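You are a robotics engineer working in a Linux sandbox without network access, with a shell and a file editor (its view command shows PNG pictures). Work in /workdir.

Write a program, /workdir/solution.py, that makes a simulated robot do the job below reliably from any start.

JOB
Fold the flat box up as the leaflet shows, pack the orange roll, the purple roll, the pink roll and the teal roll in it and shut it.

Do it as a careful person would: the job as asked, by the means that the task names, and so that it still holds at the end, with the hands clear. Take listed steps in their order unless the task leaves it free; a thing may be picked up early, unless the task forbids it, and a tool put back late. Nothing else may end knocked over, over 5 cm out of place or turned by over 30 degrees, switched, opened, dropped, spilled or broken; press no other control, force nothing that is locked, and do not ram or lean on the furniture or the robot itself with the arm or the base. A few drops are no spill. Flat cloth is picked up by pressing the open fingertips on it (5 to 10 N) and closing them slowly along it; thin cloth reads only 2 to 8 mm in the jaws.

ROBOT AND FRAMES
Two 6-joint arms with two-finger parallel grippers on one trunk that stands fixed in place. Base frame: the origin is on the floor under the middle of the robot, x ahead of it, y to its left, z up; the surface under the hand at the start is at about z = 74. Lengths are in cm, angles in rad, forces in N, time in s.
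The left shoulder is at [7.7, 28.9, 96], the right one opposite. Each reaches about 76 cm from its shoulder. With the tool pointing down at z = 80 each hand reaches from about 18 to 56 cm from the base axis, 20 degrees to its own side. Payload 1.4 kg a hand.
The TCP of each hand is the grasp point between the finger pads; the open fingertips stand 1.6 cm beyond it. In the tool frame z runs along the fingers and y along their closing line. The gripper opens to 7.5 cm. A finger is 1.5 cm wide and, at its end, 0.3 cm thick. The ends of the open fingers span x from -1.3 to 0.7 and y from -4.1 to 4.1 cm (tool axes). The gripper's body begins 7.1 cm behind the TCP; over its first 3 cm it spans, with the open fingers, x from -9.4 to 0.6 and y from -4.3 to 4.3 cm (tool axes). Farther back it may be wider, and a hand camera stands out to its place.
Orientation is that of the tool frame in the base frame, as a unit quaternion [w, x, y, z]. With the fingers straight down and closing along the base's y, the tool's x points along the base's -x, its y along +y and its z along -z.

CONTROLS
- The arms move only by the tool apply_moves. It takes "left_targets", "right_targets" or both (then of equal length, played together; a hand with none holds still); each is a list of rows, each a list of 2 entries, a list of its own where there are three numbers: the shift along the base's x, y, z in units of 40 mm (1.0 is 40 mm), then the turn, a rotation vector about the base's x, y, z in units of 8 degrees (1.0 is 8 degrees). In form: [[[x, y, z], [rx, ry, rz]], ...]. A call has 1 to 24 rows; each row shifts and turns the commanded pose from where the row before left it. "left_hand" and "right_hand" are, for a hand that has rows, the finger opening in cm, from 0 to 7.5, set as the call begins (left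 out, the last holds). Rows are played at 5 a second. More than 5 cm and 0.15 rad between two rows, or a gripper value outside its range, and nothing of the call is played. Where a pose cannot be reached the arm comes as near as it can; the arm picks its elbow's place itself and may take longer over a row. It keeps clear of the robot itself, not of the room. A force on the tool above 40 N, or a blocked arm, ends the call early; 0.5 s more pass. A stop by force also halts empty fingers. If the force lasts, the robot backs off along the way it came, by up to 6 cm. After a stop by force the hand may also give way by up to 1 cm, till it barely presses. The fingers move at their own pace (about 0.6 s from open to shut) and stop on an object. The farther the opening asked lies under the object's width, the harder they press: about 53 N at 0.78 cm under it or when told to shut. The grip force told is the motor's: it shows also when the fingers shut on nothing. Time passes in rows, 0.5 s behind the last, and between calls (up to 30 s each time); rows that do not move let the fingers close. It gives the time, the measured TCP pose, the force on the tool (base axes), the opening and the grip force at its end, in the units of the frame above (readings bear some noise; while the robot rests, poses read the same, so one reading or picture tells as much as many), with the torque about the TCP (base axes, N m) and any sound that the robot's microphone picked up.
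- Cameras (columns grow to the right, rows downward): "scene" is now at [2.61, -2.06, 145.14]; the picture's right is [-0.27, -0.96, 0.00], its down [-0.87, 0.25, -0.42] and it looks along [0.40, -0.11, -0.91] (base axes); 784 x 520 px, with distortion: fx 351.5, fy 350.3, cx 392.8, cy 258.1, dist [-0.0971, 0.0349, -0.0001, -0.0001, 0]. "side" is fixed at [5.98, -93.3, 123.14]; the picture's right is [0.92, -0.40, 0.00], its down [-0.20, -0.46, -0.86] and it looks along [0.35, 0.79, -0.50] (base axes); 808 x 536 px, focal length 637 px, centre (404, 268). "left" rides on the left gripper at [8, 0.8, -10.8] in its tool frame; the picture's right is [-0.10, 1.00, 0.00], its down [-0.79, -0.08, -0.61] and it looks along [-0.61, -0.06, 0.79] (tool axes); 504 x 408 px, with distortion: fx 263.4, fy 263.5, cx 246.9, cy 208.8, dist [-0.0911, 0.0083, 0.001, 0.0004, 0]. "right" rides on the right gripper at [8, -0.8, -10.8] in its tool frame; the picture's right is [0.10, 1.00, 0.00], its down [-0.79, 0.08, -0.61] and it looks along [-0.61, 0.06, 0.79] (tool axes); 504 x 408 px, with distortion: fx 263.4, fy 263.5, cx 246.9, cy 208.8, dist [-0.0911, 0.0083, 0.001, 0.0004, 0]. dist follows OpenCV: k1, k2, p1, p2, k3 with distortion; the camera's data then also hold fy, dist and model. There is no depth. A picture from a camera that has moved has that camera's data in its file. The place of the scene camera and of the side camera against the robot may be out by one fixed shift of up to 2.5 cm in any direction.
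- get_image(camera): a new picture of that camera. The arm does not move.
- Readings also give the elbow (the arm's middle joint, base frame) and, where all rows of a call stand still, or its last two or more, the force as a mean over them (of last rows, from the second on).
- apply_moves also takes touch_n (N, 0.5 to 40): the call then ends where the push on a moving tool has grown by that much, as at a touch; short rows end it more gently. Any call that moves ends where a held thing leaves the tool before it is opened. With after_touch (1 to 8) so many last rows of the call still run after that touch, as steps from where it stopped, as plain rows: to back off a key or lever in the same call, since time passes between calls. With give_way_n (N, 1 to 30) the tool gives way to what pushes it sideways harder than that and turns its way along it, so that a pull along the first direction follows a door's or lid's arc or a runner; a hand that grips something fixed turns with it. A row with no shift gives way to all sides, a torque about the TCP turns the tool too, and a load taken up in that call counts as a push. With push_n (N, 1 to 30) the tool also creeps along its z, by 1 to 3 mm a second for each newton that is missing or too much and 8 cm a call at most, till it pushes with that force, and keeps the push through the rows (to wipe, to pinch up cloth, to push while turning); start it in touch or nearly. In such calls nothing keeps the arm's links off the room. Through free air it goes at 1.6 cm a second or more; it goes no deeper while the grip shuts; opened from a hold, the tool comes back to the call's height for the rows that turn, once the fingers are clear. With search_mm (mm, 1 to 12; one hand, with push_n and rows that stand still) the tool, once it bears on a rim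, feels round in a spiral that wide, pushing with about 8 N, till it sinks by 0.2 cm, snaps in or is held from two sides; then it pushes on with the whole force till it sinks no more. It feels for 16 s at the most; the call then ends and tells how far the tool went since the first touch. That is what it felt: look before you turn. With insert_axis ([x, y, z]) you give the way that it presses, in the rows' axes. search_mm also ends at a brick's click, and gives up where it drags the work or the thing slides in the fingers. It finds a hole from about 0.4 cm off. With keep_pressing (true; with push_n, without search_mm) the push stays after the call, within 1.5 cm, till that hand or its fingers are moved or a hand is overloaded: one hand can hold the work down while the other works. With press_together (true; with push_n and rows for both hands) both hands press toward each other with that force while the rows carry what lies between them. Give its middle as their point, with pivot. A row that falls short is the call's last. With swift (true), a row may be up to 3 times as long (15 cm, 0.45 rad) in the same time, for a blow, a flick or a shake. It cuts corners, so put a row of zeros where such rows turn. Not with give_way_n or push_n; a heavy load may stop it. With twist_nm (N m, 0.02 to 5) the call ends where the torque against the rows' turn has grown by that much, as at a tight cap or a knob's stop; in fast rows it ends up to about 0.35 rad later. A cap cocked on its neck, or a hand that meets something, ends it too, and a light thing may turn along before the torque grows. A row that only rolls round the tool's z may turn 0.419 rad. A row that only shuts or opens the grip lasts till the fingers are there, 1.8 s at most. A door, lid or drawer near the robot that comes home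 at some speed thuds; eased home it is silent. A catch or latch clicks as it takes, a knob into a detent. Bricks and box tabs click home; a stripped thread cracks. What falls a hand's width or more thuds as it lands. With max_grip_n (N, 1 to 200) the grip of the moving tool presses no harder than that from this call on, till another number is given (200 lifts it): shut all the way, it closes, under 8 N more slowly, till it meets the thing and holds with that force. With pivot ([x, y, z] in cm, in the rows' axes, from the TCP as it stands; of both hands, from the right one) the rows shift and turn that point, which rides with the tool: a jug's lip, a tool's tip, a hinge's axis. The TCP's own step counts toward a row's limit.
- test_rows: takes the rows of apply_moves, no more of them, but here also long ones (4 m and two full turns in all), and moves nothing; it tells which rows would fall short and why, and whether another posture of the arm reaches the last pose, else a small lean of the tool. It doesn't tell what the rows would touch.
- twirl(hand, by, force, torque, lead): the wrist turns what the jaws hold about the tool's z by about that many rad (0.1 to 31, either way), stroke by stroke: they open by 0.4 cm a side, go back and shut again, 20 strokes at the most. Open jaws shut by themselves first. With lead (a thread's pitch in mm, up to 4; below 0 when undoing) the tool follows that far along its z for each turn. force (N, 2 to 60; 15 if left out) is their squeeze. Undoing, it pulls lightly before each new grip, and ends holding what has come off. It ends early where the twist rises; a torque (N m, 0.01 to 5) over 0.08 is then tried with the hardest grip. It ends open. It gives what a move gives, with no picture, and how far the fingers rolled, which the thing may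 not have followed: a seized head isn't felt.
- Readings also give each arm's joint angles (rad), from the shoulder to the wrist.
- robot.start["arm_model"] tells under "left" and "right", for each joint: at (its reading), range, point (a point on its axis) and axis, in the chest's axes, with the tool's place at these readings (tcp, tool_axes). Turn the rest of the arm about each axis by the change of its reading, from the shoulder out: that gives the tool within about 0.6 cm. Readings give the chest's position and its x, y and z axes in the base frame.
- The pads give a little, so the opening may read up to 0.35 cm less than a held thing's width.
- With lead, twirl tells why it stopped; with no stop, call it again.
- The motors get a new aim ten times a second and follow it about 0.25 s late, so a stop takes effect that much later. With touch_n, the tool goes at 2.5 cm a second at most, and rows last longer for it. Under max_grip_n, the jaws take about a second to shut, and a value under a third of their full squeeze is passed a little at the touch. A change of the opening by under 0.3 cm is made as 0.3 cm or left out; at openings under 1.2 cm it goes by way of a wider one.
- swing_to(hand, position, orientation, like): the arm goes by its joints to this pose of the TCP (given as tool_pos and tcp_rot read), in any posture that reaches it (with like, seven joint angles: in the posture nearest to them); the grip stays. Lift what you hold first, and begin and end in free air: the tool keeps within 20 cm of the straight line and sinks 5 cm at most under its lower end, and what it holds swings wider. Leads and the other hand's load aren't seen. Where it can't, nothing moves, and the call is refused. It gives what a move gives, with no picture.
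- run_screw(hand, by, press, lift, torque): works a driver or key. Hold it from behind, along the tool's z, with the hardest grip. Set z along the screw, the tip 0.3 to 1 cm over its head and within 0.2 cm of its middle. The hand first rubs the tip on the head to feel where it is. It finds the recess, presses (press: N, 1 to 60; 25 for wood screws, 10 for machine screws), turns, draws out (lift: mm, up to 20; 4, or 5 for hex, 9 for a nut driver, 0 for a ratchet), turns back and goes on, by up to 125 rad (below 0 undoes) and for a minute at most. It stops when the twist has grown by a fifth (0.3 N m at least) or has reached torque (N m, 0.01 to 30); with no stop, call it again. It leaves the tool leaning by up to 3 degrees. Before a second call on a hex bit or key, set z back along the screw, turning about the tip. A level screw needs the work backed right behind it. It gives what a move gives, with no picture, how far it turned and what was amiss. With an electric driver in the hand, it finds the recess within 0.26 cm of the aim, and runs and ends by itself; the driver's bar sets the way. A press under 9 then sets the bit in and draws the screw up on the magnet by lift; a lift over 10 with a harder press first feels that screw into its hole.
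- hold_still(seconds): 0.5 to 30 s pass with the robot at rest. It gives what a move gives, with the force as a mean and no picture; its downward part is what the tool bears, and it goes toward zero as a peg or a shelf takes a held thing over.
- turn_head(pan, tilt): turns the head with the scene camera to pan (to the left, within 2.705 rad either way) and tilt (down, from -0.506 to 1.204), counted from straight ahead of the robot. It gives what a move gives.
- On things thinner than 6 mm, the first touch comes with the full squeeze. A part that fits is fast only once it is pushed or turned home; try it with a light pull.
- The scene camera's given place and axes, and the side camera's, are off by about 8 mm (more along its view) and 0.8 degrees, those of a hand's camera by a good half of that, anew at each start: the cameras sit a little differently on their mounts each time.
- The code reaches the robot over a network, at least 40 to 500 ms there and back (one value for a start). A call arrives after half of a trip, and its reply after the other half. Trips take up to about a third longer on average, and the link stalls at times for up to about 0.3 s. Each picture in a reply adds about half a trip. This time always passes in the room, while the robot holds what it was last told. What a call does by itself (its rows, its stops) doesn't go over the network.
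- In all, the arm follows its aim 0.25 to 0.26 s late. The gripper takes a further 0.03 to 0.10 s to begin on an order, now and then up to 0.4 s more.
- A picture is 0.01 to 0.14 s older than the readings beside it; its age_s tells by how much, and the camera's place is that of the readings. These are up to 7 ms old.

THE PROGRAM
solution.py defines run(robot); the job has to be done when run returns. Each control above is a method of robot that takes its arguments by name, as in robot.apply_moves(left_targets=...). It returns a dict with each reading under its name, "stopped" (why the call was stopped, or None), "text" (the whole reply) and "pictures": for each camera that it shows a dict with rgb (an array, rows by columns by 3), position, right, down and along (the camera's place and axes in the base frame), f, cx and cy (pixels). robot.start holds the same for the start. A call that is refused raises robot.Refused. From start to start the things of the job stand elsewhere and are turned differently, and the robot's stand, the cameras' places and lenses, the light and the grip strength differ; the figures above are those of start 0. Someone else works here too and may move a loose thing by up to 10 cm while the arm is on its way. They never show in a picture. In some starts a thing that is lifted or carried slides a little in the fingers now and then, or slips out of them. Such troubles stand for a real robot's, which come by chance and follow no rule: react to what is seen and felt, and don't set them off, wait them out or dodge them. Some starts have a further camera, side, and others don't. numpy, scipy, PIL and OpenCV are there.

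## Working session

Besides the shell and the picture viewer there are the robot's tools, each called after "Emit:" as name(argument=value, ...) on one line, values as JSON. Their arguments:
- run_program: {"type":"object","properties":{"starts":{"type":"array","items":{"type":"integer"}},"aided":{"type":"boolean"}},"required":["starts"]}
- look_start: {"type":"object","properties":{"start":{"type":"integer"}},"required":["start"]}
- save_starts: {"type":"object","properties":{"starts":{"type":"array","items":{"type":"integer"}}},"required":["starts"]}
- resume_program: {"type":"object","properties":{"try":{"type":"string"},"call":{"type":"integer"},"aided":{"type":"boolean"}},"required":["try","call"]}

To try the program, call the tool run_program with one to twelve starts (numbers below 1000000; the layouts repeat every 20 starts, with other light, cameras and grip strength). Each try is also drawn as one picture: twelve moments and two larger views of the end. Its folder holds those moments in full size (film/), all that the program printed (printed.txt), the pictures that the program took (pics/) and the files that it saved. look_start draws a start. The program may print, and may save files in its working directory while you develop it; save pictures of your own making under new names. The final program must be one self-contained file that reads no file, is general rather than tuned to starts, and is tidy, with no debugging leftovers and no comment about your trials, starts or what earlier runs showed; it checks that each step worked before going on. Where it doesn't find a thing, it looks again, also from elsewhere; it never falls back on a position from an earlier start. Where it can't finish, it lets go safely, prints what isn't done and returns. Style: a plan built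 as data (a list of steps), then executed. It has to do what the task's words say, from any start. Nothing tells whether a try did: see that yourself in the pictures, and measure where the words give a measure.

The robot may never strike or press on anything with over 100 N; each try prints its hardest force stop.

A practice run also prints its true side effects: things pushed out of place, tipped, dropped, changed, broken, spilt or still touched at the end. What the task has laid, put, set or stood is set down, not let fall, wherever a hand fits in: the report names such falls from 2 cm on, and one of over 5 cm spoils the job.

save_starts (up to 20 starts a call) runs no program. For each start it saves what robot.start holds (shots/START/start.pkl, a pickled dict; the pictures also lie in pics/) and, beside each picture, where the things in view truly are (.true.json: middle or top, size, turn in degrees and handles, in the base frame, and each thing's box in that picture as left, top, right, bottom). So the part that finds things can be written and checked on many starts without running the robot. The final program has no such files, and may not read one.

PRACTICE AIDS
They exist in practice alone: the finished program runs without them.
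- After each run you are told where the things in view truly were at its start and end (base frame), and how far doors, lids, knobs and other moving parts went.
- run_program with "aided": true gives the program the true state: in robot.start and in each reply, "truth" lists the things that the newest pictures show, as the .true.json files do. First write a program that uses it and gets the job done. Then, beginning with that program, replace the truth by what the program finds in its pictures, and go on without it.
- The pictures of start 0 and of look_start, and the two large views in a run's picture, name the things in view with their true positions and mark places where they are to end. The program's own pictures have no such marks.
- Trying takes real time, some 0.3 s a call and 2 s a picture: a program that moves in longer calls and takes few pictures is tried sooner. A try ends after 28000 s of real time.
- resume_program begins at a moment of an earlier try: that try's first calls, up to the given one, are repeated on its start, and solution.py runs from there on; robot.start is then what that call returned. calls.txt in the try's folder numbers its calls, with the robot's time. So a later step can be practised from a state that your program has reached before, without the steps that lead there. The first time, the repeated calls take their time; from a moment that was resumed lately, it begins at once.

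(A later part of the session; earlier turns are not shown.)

View /workdir/v/m.png

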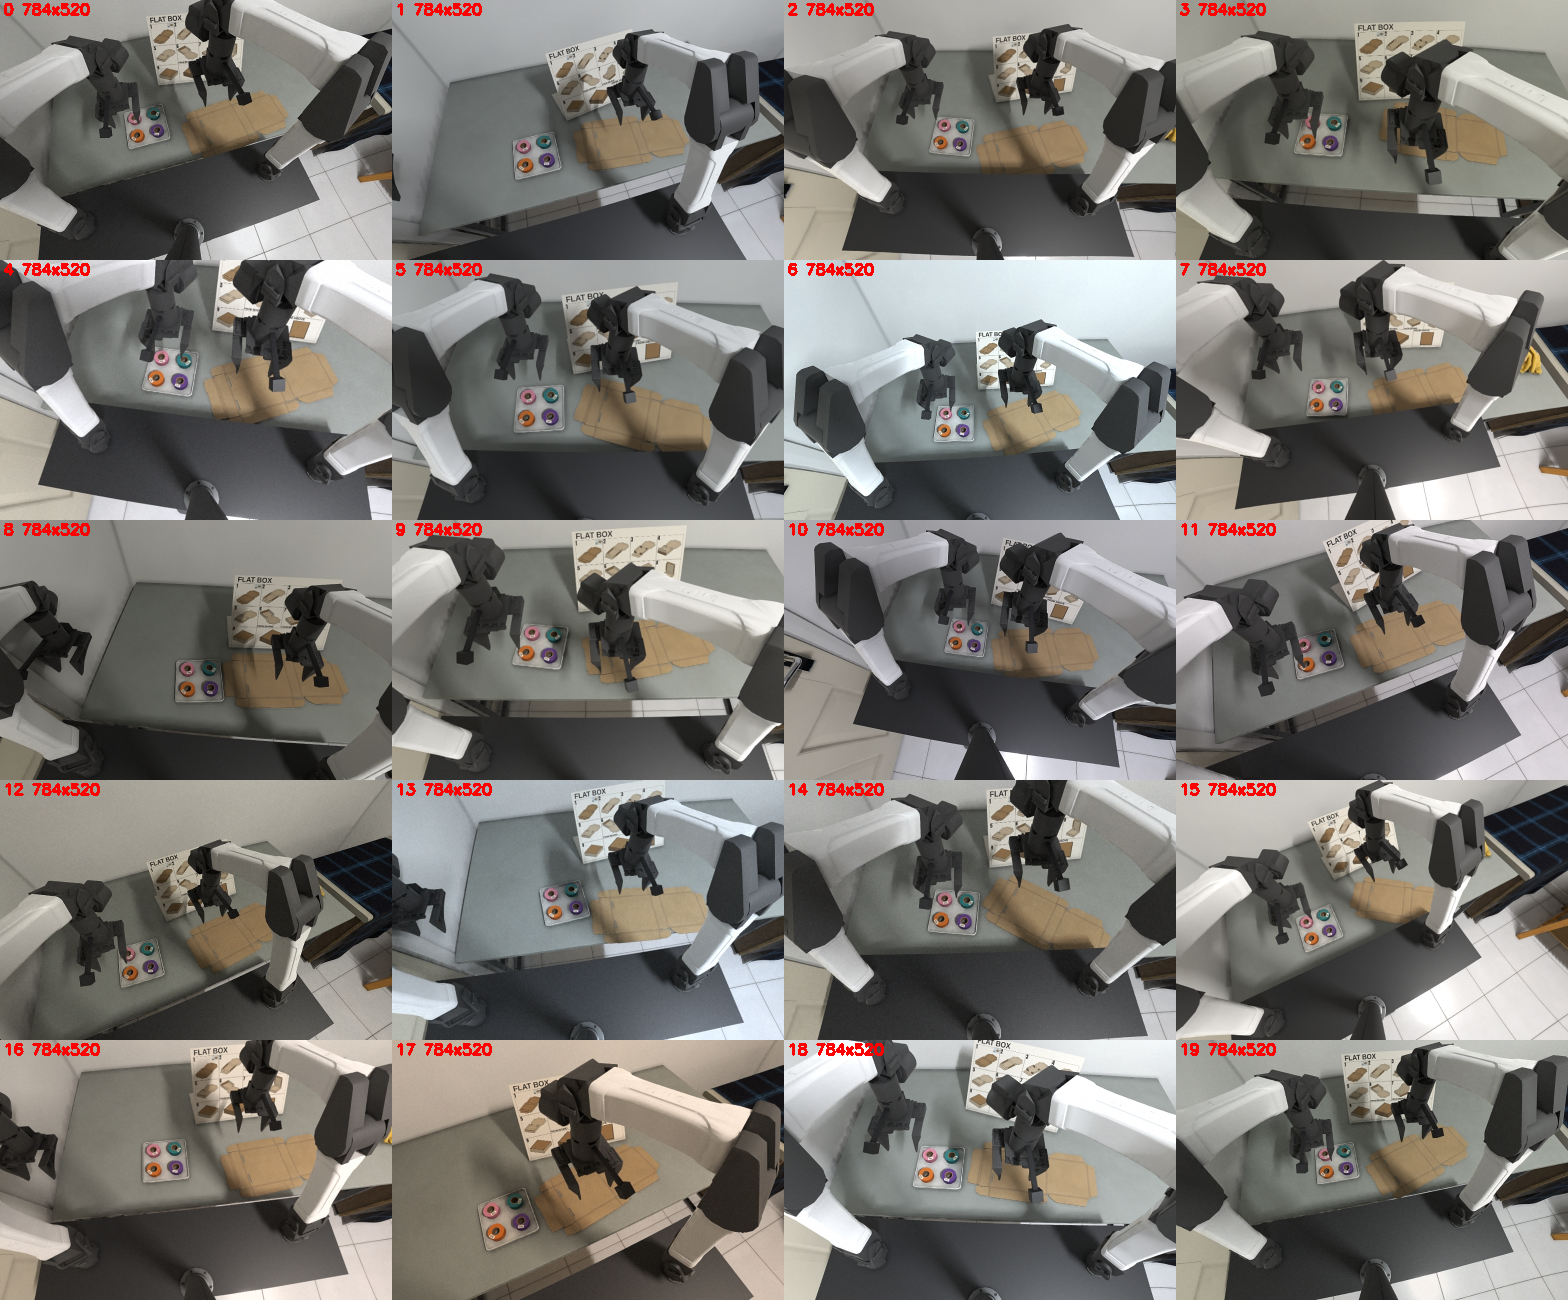

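```bash
cd /workdir; ls; wc -l src/*.py devbot.py common.py; cat mk.sh; cat e36.py
```

```text
__pycache__
c.sh
cam.py
cc.sh
common.py
devbot.py
dv.py
dw.py
e17.py
e18.py
e19.py
e20.py
e21.py
e22.py
e23.py
e24.py
e25.py
e26.py
e27.py
e28.py
e29.py
e30.py
e31.py
e32.py
e33.py
e33t.py
e34.py
e35.py
e36.py
f.sh
flatfit.py
l.sh
lk.py
mk.sh
mock.py
mont.py
old
p.sh
pics
runs
shots
solution.py
src
start0
t11.py
t12.py
t13.py
t14.py
t15.py
t16.py
t17.py
t18.py
v
  274 src/a_geom.py
  196 src/b_vision.py
  349 src/c_robot.py
   36 src/d_fold.py
  278 src/e_roll.py
  118 src/f_twist.py
  161 src/g_front.py
  159 src/h_lid.py
   90 devbot.py
   41 common.py
 1702 total
#!/bin/bash
cd /workdir; cat src/[a-y]_*.py devbot.py common.py $1 > solution.py; python3 -m py_compile solution.py
RESUME="083"
def run(robot):
    r,R,L=begin(robot)
    try:
        for i in range(2):
            roll_front(r); sync(r,'rolled')
            if r.box.angles['front wall']>80: break
        press_home(r); sync(r,'home')
    except Failed as e: print('FAILED',e)
```

```bash
cd /workdir; cat src/a_geom.py src/b_vision.py
```

```text
import copy

import cv2
import numpy as np
from scipy.spatial.transform import Rotation

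# ---------------------------------------------------------------- geometry
# Lengths are in cm. Hinge angles and leans are in degrees, joint angles in radians.

TABLE = 74.0
X, Y, UP = np.eye(3)
HANDS = ("left", "right")


class Failed(Exception):
    """A step did not work."""


def vec(*values):
    return np.array(values, float)


def unit(v):
    return v / (np.linalg.norm(v, axis=-1, keepdims=True) + 1e-12)


def sin(degrees):
    return np.sin(np.radians(degrees))


def cos(degrees):
    return np.cos(np.radians(degrees))


def turn(axis, degrees):
    return cv2.Rodrigues(np.asarray(axis, float) * np.radians(degrees))[0]


def rotation_vector(R):
    return Rotation.from_matrix(R).as_rotvec()


def about(k, radians):
    """Rotations about base axis k, for an array of angles."""
    i, j = (k + 1) % 3, (k + 2) % 3
    R = np.zeros(np.shape(radians) + (3, 3))
    R[..., k, k] = 1
    R[..., i, i] = R[..., j, j] = np.cos(radians)
    R[..., j, i] = np.sin(radians)
    R[..., i, j] = -R[..., j, i]
    return R


def between(a, b, t):
    """The pose a share t of the way from pose a to pose b."""
    return a[0] + (b[0] - a[0]) * t, cv2.Rodrigues(rotation_vector(b[1] @ a[1].T) * t)[0] @ a[1]


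# ---------------------------------------------------------------- the arms' shape

SHOULDER, UPPER_ARM, FOREARM, WRIST = vec(2, 0, 0), vec(0, 0, 26.4), vec(24.5, 0, 6), vec(7.4, 0, 0)
WRIST_TO_TCP = vec(4.4, 0, 16.63)
TOOL_AT_ZERO = np.array([[0, 0, 1.0], [0, 1, 0], [-1, 0, 0]])
LOWEST = vec(-2.58, -1.536, -1.536, -1.536, -1.536, -2.059)
HIGHEST = vec(2.58, 2.059, 1.483, 1.536, 1.536, 2.059)
TIP = 1.8
WIDE = 7.4

# Balls (x, y, z, radius; tool axes) that cover a finger, counted from its pad, and the rest of the hand.
FINGER_BALLS = np.array([(x, y, z, r) for xs, y, z, r in (
    ((0,), .2, 1.0, .8), ((-.3, -1.6), .3, -.3, 1.0), ((-.4, -2.1, -3.5), .5, -2.0, 1.25),
    ((-.6, -3, -5.2), .9, -3.9, 1.5), ((-.7, -3.2, -5.7, -8), 1.2, -5.9, 1.7)) for x in xs])
HAND_BALLS = np.array([(x, y, -8.3, 2.4) for x in (-1.4, -4.4, -7.4) for y in (-2.4, 2.4)]
                      + [(-4.4, 0, z, 3.3) for z in (-10.5, -13.5, -16.5)]
                      + [(1, 0, -12.3, 1.5), (3.5, 0, -12.3, 1.5), (6, 0, -12.3, 1.5), (8.6, 0, -12.1, 2.4)])
LINK_RADII = vec(4.2, 4.2, 4.2, 4.2, 4.2, 4.2, 4.2, 4.2, 4.6, 5.4, 4.4)
UPPER_BALLS = slice(2 * len(FINGER_BALLS), 2 * len(FINGER_BALLS) + 4)


class Linkage:
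    """Kinematics of one arm. Joints are counted from the pose with the upper arm up and the hand ahead."""

    def __init__(self, base):
        self.base = base

    def frames(self, q):
        """Joint places, joint axes and the tool's pose."""
        yaw = about(2, q[..., 0])
        upper, fore, pitch = (yaw @ about(1, q[..., 1:n].sum(-1)) for n in (2, 3, 4))
        R = pitch @ about(2, q[..., 4]) @ about(0, q[..., 5]) @ TOOL_AT_ZERO
        shoulder = self.base + yaw @ SHOULDER
        elbow = shoulder + upper @ UPPER_ARM
        bend = elbow + fore @ FOREARM
        wrist = bend + pitch @ WRIST
        places = np.stack([self.base + 0 * wrist, shoulder, elbow, bend, wrist, wrist], -2)
        axes = np.stack([yaw[..., 2], yaw[..., 1], yaw[..., 1], yaw[..., 1], pitch[..., 2], R[..., 2]], -2)
        return places, axes, wrist + R @ WRIST_TO_TCP, R

    def pose(self, q):
        return self.frames(q)[2:]

    def jacobian(self, q, point=None):
        places, axes, p, _ = self.frames(q)
        return np.vstack([np.cross(axes, (p if point is None else point) - places).T, axes.T])

    def joints(self, p, R):
        """The joints for a pose; NaN beyond the arm's length."""
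        w = p - R @ WRIST_TO_TCP - self.base
        yaw = np.arctan2(w[..., 1], w[..., 0])
        M = about(2, -yaw) @ R @ TOOL_AT_ZERO.T
        pitch = np.arctan2(-M[..., 2, 0], M[..., 0, 0])
        out = np.hypot(w[..., 0], w[..., 1]) - SHOULDER[0] - WRIST[0] * np.cos(pitch)
        up = w[..., 2] + WRIST[0] * np.sin(pitch)
        a, b = UPPER_ARM[2], np.linalg.norm(FOREARM)
        c = (out ** 2 + up ** 2 - a * a - b * b) / (2 * a * b)
        bend = np.arccos(np.where(np.abs(c) < 1, c, np.nan))
        shoulder = np.arctan2(out, up) - np.arctan2(b * np.sin(bend), a + b * np.cos(bend))
        elbow = bend - np.arctan2(FOREARM[0], FOREARM[2])
        return np.stack([yaw, shoulder, elbow, pitch - shoulder - elbow,
                         np.arcsin(np.clip(M[..., 1, 0], -1, 1)), np.arctan2(-M[..., 1, 2], M[..., 1, 1])], -1)

    def balls(self, q, opening):
        """Centres and radii of balls that cover the arm: the fingers first, the camera last."""
        places, axes, p, R = self.frames(q)
        shoulder, elbow, bend, wrist = (places[..., k, :] for k in (1, 2, 3, 4))
        crook = elbow + about(2, q[..., 0]) @ about(1, q[..., 1] + q[..., 2]) @ vec(3, 0, 5.5)
        links = [shoulder + (elbow - shoulder) * t for t in (0, .25, .5, .75, 1)]
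        links += [crook + (bend - crook) * t for t in (0, .25, .5, .75, 1)] + [wrist + 6.8 * axes[..., 4, :]]
        finger = FINGER_BALLS + [0, opening / 2, 0, 0]
        hand = np.vstack([finger, finger * [1, -1, 1, 1], HAND_BALLS])
        on_hand = p[..., None, :] + hand[:, :3] @ np.swapaxes(R, -1, -2)
        n = 2 * len(finger)
        centres = np.concatenate([on_hand[..., :n, :], np.stack(links, -2), on_hand[..., n:, :]], -2)
        return centres, np.r_[hand[:n, 3], LINK_RADII, hand[n:, 3]]


# ---------------------------------------------------------------- the box's shape
# Box axes: the origin is in the middle of the base, on the table; y points to the front wall,
# x to the side that is called far.

HALF = 0.15


def mirrored(outline):
    return [(-x, y) for x, y in outline[::-1]]


SIDE = [(8.15, -8.3), (12.07, -8.3), (12.07, 8.3), (8.15, 8.3)]
FRONT_EAR = [(8.38, 8.3), (11.9, 8.3), (11.9, 11.45), (10.95, 13.3), (8.38, 13.3)]
BACK_EAR = [(8.38, -12.9), (10.95, -12.9), (11.9, -11.1), (11.9, -8.3), (8.38, -8.3)]
WING = [(7.7, -28.25), (10.8, -27.05), (10.8, -16.5), (10.3, -15.4), (9.4, -14.3), (8.5, -13.6), (7.7, -13.25)]
SLOTS = [[(x, 7.85), (x + 3.6, 7.85), (x + 3.6, 8.2), (x, 8.2)] for x in (-6.3, 2.7)]

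# Each panel on the flat blank: its parent, the middle of its crease, the way it points from there,
# its outline (counter-clockwise) and which sides of that outline are cut edges.
PANELS = {
    "base": (None, None, None, [(-8.15, -8.66), (8.15, -8.66), (8.15, 8.67), (-8.15, 8.67)], ()),
    "far side": ("base", (8.15, 0), X, SIDE, (1,)),
    "near side": ("base", (-8.15, 0), -X, mirrored(SIDE), (1,)),
    "far front ear": ("far side", (10.15, 8.3), Y, FRONT_EAR, (1, 2, 3, 4)),
    "near front ear": ("near side", (-10.15, 8.3), Y, mirrored(FRONT_EAR), (0, 1, 2, 4)),
    "far back ear": ("far side", (10.15, -8.3), -Y, BACK_EAR, (0, 1, 2, 4)),
    "near back ear": ("near side", (-10.15, -8.3), -Y, mirrored(BACK_EAR), (1, 2, 3, 4)),
    "front wall": ("base", (0, 8.67), Y, [(-8.2, 8.67), (8.2, 8.67), (8.2, 12.56), (-8.2, 12.56)], (1, 3)),
    "wall top": ("front wall", (0, 12.56), Y, [(-7.85, 12.56), (7.85, 12.56), (7.85, 13.24), (-7.85, 13.24)], (1, 3)),
    "inner wall": ("wall top", (0, 13.24), Y, [(-7.85, 13.24), (7.85, 13.24), (7.55, 16.95), (-7.55, 16.95)], (1, 2, 3)),
    "back wall": ("base", (0, -8.66), -Y, [(-8.15, -12.58), (8.15, -12.58), (8.15, -8.66), (-8.15, -8.66)], (1, 3)),
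    "lid": ("back wall", (0, -12.58), -Y, [(-7.7, -28.85), (7.7, -28.85), (7.7, -12.58), (-7.7, -12.58)], ()),
    "far wing": ("lid", (7.7, -21.5), X, WING, (0, 1, 2, 3, 4, 5)),
    "near wing": ("lid", (-7.7, -21.5), -X, mirrored(WING), (0, 1, 2, 3, 4, 5)),
    "flap": ("lid", (0, -28.85), -Y, [(-6.05, -31.95), (6.05, -31.95), (7.2, -28.85), (-7.2, -28.85)], (0, 1, 3)),
}
NAMES = list(PANELS)


def family(name):
    """A panel and all that hang on it."""
    return [name] + [n for child in NAMES if PANELS[child][0] == name for n in family(child)]


def panel_planes():
    """Each panel as the planes (normal, offset) round it, its two faces first, and which of them are cut."""
    planes, cut = np.zeros((len(NAMES), 9, 4)), np.zeros((len(NAMES), 9), bool)
    planes[:] = (0, 0, 1, HALF)
    planes[:, 1] = (0, 0, -1, HALF)
    for k, name in enumerate(NAMES):
        outline = np.array(PANELS[name][3])
        along = unit(np.roll(outline, -1, 0) - outline)
        normal = np.c_[along[:, 1], -along[:, 0]]
        planes[k, 2:2 + len(outline)] = np.c_[normal, np.zeros(len(outline)), (normal * outline).sum(1)]
        cut[k, [2 + i for i in PANELS[name][4]]] = True
    return planes, cut


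def edge_points(step=0.4):
    """Points on both rims of all edges but the tabs', with their tangents and their panels' numbers."""
    edges = [(k, PANELS[n][3], i) for k, n in enumerate(NAMES) for i in range(len(PANELS[n][3]))]
    edges += [(0, slot[::-1], i) for slot in SLOTS for i in (0, 2)]
    points, tangents, owners = [], [], []
    for k, outline, i in edges:
        a, b = vec(*outline[i], 0), vec(*outline[(i + 1) % len(outline)], 0)
        length = np.linalg.norm(b - a)
        count = max(1, int((length - .4) / step))
        for t in (np.arange(count) + .5) / count * (length - .4) + .2:
            point = a + unit(b - a) * t
            for z in () if point[1] > 16.9 and 2.6 < abs(point[0]) < 6.4 else (HALF, -HALF):
                points.append(point + UP * z)
                tangents.append(unit(b - a))
                owners.append(k)
    return np.array(points), np.array(tangents), np.array(owners)


PLANES, CUT = panel_planes()
EDGE_POINTS, EDGE_TANGENTS, EDGE_OWNERS = edge_points()


class Box:
    """Where the box lies (x, y, heading) and how far each crease is folded."""

    def __init__(self, place, angles=None):
        self.place = np.array(place, float)
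        self.angles = dict(angles or {name: 0.0 for name in NAMES[1:]})
        self.R = turn(UP, self.place[2])
        self.origin = vec(*self.place[:2], TABLE)
        frames = {"base": (self.R, self.origin + UP * HALF)}
        for name in NAMES[1:]:
            parent, crease, way = PANELS[name][:3]
            R, shift = frames[parent]
            Q, crease = turn(np.cross(way, UP), self.angles[name]), vec(*crease, 0)
            frames[name] = R @ Q, shift + R @ (crease - Q @ crease)
        self.turns, self.shifts = (np.array([frames[n][i] for n in NAMES]) for i in (0, 1))

    def folded(self, changes):
        return Box(self.place, {**self.angles, **changes})

    def at(self, point):
        """A point in box axes, in the base frame."""
        return self.origin + np.asarray(point, float) @ self.R.T

    def on(self, name, point):
        """A point of a panel, given as on the flat blank, in the base frame."""
        k = NAMES.index(name)
        return self.shifts[k] + np.asarray(point, float) @ self.turns[k].T

    def crease(self, name):
        """The middle and the axis of a panel's crease."""
        _, middle, way = PANELS[name][:3]
        return self.on(name, vec(*middle, 0)), self.turns[NAMES.index(name)] @ np.cross(way, UP)

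    def planes(self):
        normals = PLANES[..., :3] @ self.turns.transpose(0, 2, 1)
        return normals, PLANES[..., 3] + (normals * self.shifts[:, None]).sum(-1)

    def distances(self, points):
        """About how far points are from each panel."""
        normals, offsets = self.planes()
        out = (points @ normals.reshape(-1, 3).T).reshape(points.shape[:-1] + offsets.shape) - offsets
        return np.hypot(np.maximum(out[..., :2].max(-1), 0), np.maximum(out[..., 2:].max(-1), 0))

    def cast(self, eye, rays):
        """What rays meet (0 nothing, 1 a cut edge, 2 a face of the card) and how far away."""
        normals, offsets = self.planes()
        slope = (rays @ normals.reshape(-1, 3).T).reshape((-1,) + offsets.shape) + 1e-12
        t = (offsets - normals @ eye) / slope
        entry = np.where(slope < 0, t, -np.inf)
        depth = entry.max(-1)
        depth[(depth > np.where(slope > 0, t, np.inf).min(-1)) | (depth < 0)] = np.inf
        rows, first = np.arange(len(rays)), depth.argmin(1)
        depth, plane = depth[rows, first], entry[rows, first].argmax(1)
        kind = np.where(np.isinf(depth), 0, np.where(CUT[first, plane], 1, 2))
        spot = (eye + rays * np.where(kind > 0, depth, 0)[:, None] - self.origin) @ self.R
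        for slot in SLOTS:
            kind[(first == 0) & ((spot[:, :2] > slot[0]) & (spot[:, :2] < slot[2])).all(1)] = 1
        return kind, depth


# ---------------------------------------------------------------- pictures

def sample(image, pixels):
    """The image's values at pixels, which have two leading axes."""
    pixels = np.asarray(pixels, np.float32)
    return cv2.remap(image, pixels[..., 0], pixels[..., 1], cv2.INTER_LINEAR, borderMode=cv2.BORDER_REPLICATE)


class View:
    """A picture with its camera. Balls stand for the arms in it."""

    def __init__(self, picture):
        self.rgb = np.asarray(picture["rgb"])
        self.eye = np.array(picture["position"], float)
        self.R = Rotation.from_matrix(np.array([picture[k] for k in ("right", "down", "along")]).T).as_matrix()
        self.focal = vec(picture["f"], picture.get("fy", picture["f"]))
        self.centre = vec(picture["cx"], picture["cy"])
        self.lens = np.array(picture.get("dist", [0] * 5), float)
        self.size = np.array(self.rgb.shape[1::-1])
        self.balls = np.zeros((0, 3)), np.zeros(0)
        smooth = cv2.GaussianBlur(self.rgb.astype(np.float32), (0, 0), .7)
        self.brown, self.light = smooth[..., 0] - smooth[..., 2], smooth.mean(-1)

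    def shift(self, change):
        self.eye = self.eye + change[:3]
        self.R = cv2.Rodrigues(np.array(change[3:6]))[0] @ self.R

    def project(self, points):
        q = (points - self.eye) @ self.R
        u = q[..., :2] / np.maximum(q[..., 2:], 1e-3)
        u = u * np.minimum(1, 1.7 / (np.linalg.norm(u, axis=-1, keepdims=True) + 1e-9))
        r = (u * u).sum(-1, keepdims=True)
        k1, k2, p1, p2, k3 = self.lens
        tilt = vec(p2, p1)
        return (u * (1 + r * (k1 + r * (k2 + r * k3)) + 2 * (u @ tilt)[..., None]) + r * tilt) * self.focal + self.centre

    def on_plane(self, pixels, z):
        K = np.array([[self.focal[0], 0, self.centre[0]], [0, self.focal[1], self.centre[1]], [0, 0, 1]])
        u = cv2.undistortPointsIter(np.array(pixels, float).reshape(-1, 1, 2), K, self.lens, None, None, (3, 30, 1e-7))
        rays = np.c_[u[:, 0], np.ones(len(u))] @ self.R.T
        return self.eye + rays * ((z - self.eye[2]) / rays[:, 2:])

    def sees(self, points, border=5):
        """Whether points are in the picture and not behind an arm."""
        pixels = self.project(points)
        rays, centres = unit(points - self.eye), self.balls[0] - self.eye
        along = rays @ centres.T
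        hidden = ((centres ** 2).sum(1) - along ** 2 < self.balls[1] ** 2) & (along > 0)
        hidden &= along - self.balls[1] < np.linalg.norm(points - self.eye, axis=1)[:, None]
        return (pixels > border).all(1) & (pixels < self.size - border - 1).all(1) & ~hidden.any(1)


# The outline of a finger as its camera sees it: x, distance beyond the pad, z (tool axes).
FINGER_BACK = np.array([(.55, .07, 1.56), (.55, .28, 1.56), (.55, .75, -1.1), (.55, 2.34, -4.9)])
FINGER_PAD = np.array([(.3, .07, 1.8), (-.7, .07, 1.73), (-1.4, .07, 1.07), (-4.2, .07, -3.07)])


def mount_shift(view, pose, opening):
    """How far a hand camera sits off its told place (tool axes), found from the fingers' outline."""
    points, tangents = [], []
    for side in (-1, 1):
        for line, way in ((FINGER_BACK, 1), (FINGER_PAD, -1)):
            line = (line + [0, opening / 2, 0]) * [1, side, 1]
            for a, b in zip(line, line[1:]):
                count = int(np.clip(np.linalg.norm(b - a) * 6, 2, 14))
                points += [a + (b - a) * (i + .5) / count for i in range(count)]
                tangents += [unit(b - a) * way * side] * count
    p, R = pose
    points, tangents = np.array(points) @ R.T + p, np.array(tangents) @ R.T
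    normals = unit(view.project(points + .05 * tangents) - view.project(points))[:, ::-1] * [1, -1]
    light = np.log(view.light + 40)
    best = np.zeros(3)
    for step, count, width in ((.17, 10, 3), (.05, 4, 1.5), (.02, 3, 1.2)):
        shifts = best + np.stack(np.meshgrid(*[np.arange(-count, count + 1) * step] * 3), -1).reshape(-1, 3)
        pixels = view.project(points - (shifts @ R.T)[:, None])
        rise = sample(light, pixels + normals * width) - sample(light, pixels - normals * width)
        best = shifts[np.clip(rise, -.2, .4).mean(1).argmax()]
    steps = np.arange(-3, 3.1, .25)
    for _ in range(2):
        pixels = view.project(points - R @ best)
        rise = np.maximum(np.diff(sample(view.light, pixels[:, None] + normals[:, None] * steps[:, None])), 1e-3) ** 2
        offsets = (rise * (steps[1:] - .125)).sum(1) / rise.sum(1)
        J = ((view.project(points - R @ best - .01 * R.T[:, None]) - pixels) * normals).sum(-1).T / .01
        weight = 1 / (1 + (offsets / .7) ** 2)
        best = best + np.linalg.solve((J.T * weight) @ J, (J.T * weight) @ offsets)
    return best


def card_edges(view, box, names=NAMES):
    """Points where the card's brown should end in the picture, the pixel ways out of it, and their panels."""
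    pick = np.isin(EDGE_OWNERS, [NAMES.index(n) for n in names])
    owners = EDGE_OWNERS[pick]
    points = np.einsum("nij,nj->ni", box.turns[owners], EDGE_POINTS[pick]) + box.shifts[owners]
    tangents = np.einsum("nij,nj->ni", box.turns[owners], EDGE_TANGENTS[pick])
    seen = view.sees(points)
    points, tangents, owners = points[seen], tangents[seen], owners[seen]
    depth = np.linalg.norm(points - view.eye, axis=1)
    across = unit(np.cross(tangents, points - view.eye)) * (depth / view.focal[0])[:, None]
    kinds, depths = box.cast(view.eye, unit(np.concatenate([points + k * across for k in (-1.6, -.3, .3, 1.6)]) - view.eye))
    face, depths = (kinds == 2).reshape(4, -1), depths.reshape(4, -1)
    good = (face[0] == face[1]) & (face[2] == face[3]) & (face[1] != face[2]) & (depths[1:3].min(0) > depth - .5)
    across *= np.where(face[0], 1, -1)[:, None]
    along = unit(view.project(points + .05 * tangents) - view.project(points))
    normals = along[:, ::-1] * [1, -1]
    normals *= np.sign(((view.project(points + across) - view.project(points)) * normals).sum(1))[:, None]
    return points[good], normals[good], owners[good]


def brown_drop(view, pixels, normals, width=1.5):
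    """How sharply the brown ends at pixels; about 0.3 at a clear edge."""
    inside, outside = pixels - normals * width, pixels + normals * width
    return (sample(view.brown, inside) - sample(view.brown, outside)) / (sample(view.light, inside) + 15)


def edge_offsets(view, points, normals, reach):
    """How many pixels from each point the brown really ends, and whether it does."""
    steps = np.arange(-reach, reach + .1, .5)
    pixels = view.project(points)[:, None] + normals[:, None] * steps[:, None]
    drop = brown_drop(view, pixels, normals[:, None])
    best = (np.minimum(drop, .25) + .2 * drop - .08 * (steps / reach) ** 2).argmax(1)
    weight = np.exp(-.5 * ((steps - steps[best, None]) / 1.2) ** 2) * np.maximum(drop, 1e-3) ** 3
    return (weight * steps).sum(1) / weight.sum(1), drop[np.arange(len(best)), best] > .07


def edge_score(view, box, names, slack=1.5):
    """Evidence for these panels' being as the box has them: edges found count for it, missing ones against."""
    points, normals, _ = card_edges(view, box, names)
    if not len(points):
        return 0.0
    pixels = view.project(points)[:, None] + normals[:, None] * vec(-slack, 0, slack)[:, None]
    drop = (brown_drop(view, pixels, normals[:, None]) * [.8, 1, .8]).max(1)
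    return float((np.clip(drop, 0, .2) / .2 - .3).sum())


class Fit:
    """A camera's pose against the box, and some creases, fitted to the card's edges.

    prior is the covariance of the camera's shift and turn; creases gives each free crease's spread.
    """

    def __init__(self, view, box, prior, creases, reaches, start=np.zeros(6), names=NAMES):
        self.view = view = copy.copy(view)
        view.shift(start)
        known = np.diag(np.r_[np.zeros(6), [1 / spread ** 2 for spread in creases.values()]])
        known[:6, :6] = np.linalg.inv(prior)
        total, information, self.agree, self.count = np.r_[start, np.zeros(len(creases))], known, 0, 0
        for reach in reaches:
            points, normals, owners = card_edges(view, box, names)
            if len(points) < 8:
                break
            offsets, found = edge_offsets(view, points, normals, reach)
            motions = [-axis + 0 * points for axis in np.eye(3)] + [-np.cross(axis, points - view.eye) for axis in np.eye(3)]
            for name in creases:
                middle, axis = box.crease(name)
                moved = np.isin(owners, [NAMES.index(n) for n in family(name)])
                motions.append(np.cross(axis, points - middle) * moved[:, None] * np.radians(1))
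            J = ((view.project(points + 1e-4 * np.array(motions)) - view.project(points)) * normals).sum(-1).T / 1e-4
            change = np.zeros(len(total))
            for scale in np.geomspace(reach, max(.7, reach / 6), 6):
                weight = found / (1 + ((offsets - J @ change) / scale) ** 2) ** 2 / (2.5 * scale) ** 2
                information = (J.T * weight) @ J + known
                change = np.linalg.solve(information, (J.T * weight) @ offsets - known @ total)
            total += change
            view.shift(change)
            box = box.folded({n: box.angles[n] + d for n, d in zip(creases, change[6:])})
            self.agree, self.count = int((found & (np.abs(offsets - J @ change) < 1.5)).sum()), len(points)
        self.box, self.change, spread = box, total[:6], np.linalg.inv(information)
        self.spread, self.spreads = spread[:6, :6], dict(zip(creases, np.sqrt(np.diag(spread)[6:])))
        self.score = edge_score(view, box, NAMES, 1) - self.change @ known[:6, :6] @ self.change

    @property
    def good(self):
        return self.agree >= max(30, .5 * self.count)


def best_fit(view, box, prior, loose, ranges):
    """The best of several fits. loose gives the spread of creases that are about known, ranges the span of the rest."""
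    pixels = view.focal[0] * np.sqrt(np.trace(prior[:3, :3]) / np.sum((view.eye - box.origin) ** 2) + np.trace(prior[3:, 3:]))
    reaches = [r for r in (40, 30, 20, 14, 9) if r < 2 * pixels] + [6, 4, 3]
    unsure = {n for name in ranges for n in family(name)}
    starts = [np.zeros(6)]
    if pixels > 12:
        starts += list(np.random.default_rng(0).multivariate_normal(np.zeros(6), prior, 5 if pixels < 35 else 14))
    sure = [n for n in NAMES if n not in unsure]
    fits = [Fit(view, box, prior, loose, reaches, start, names) for start in starts for names in ([sure, NAMES] if ranges else [sure])]
    best = max(fits, key=lambda fit: fit.score)
    free = {**loose, **{name: 8.0 for name in ranges}}
    for name in list(ranges) * min(2, len(ranges)):
        seed, angles = best, np.arange(ranges[name][0], ranges[name][1] + 1, 2.0)
        scores = np.array([edge_score(seed.view, seed.box.folded({name: a}), family(name)) for a in angles])
        peaks = [i for i in np.argsort(-scores) if scores[i] >= scores[max(0, i - 3):i + 4].max()]
        fits = [Fit(view, seed.box.folded({name: angles[i]}), prior, free, (6, 4, 3), seed.change) for i in peaks[:4]]
        best = max(fits, key=lambda fit: fit.score)
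    return best
```

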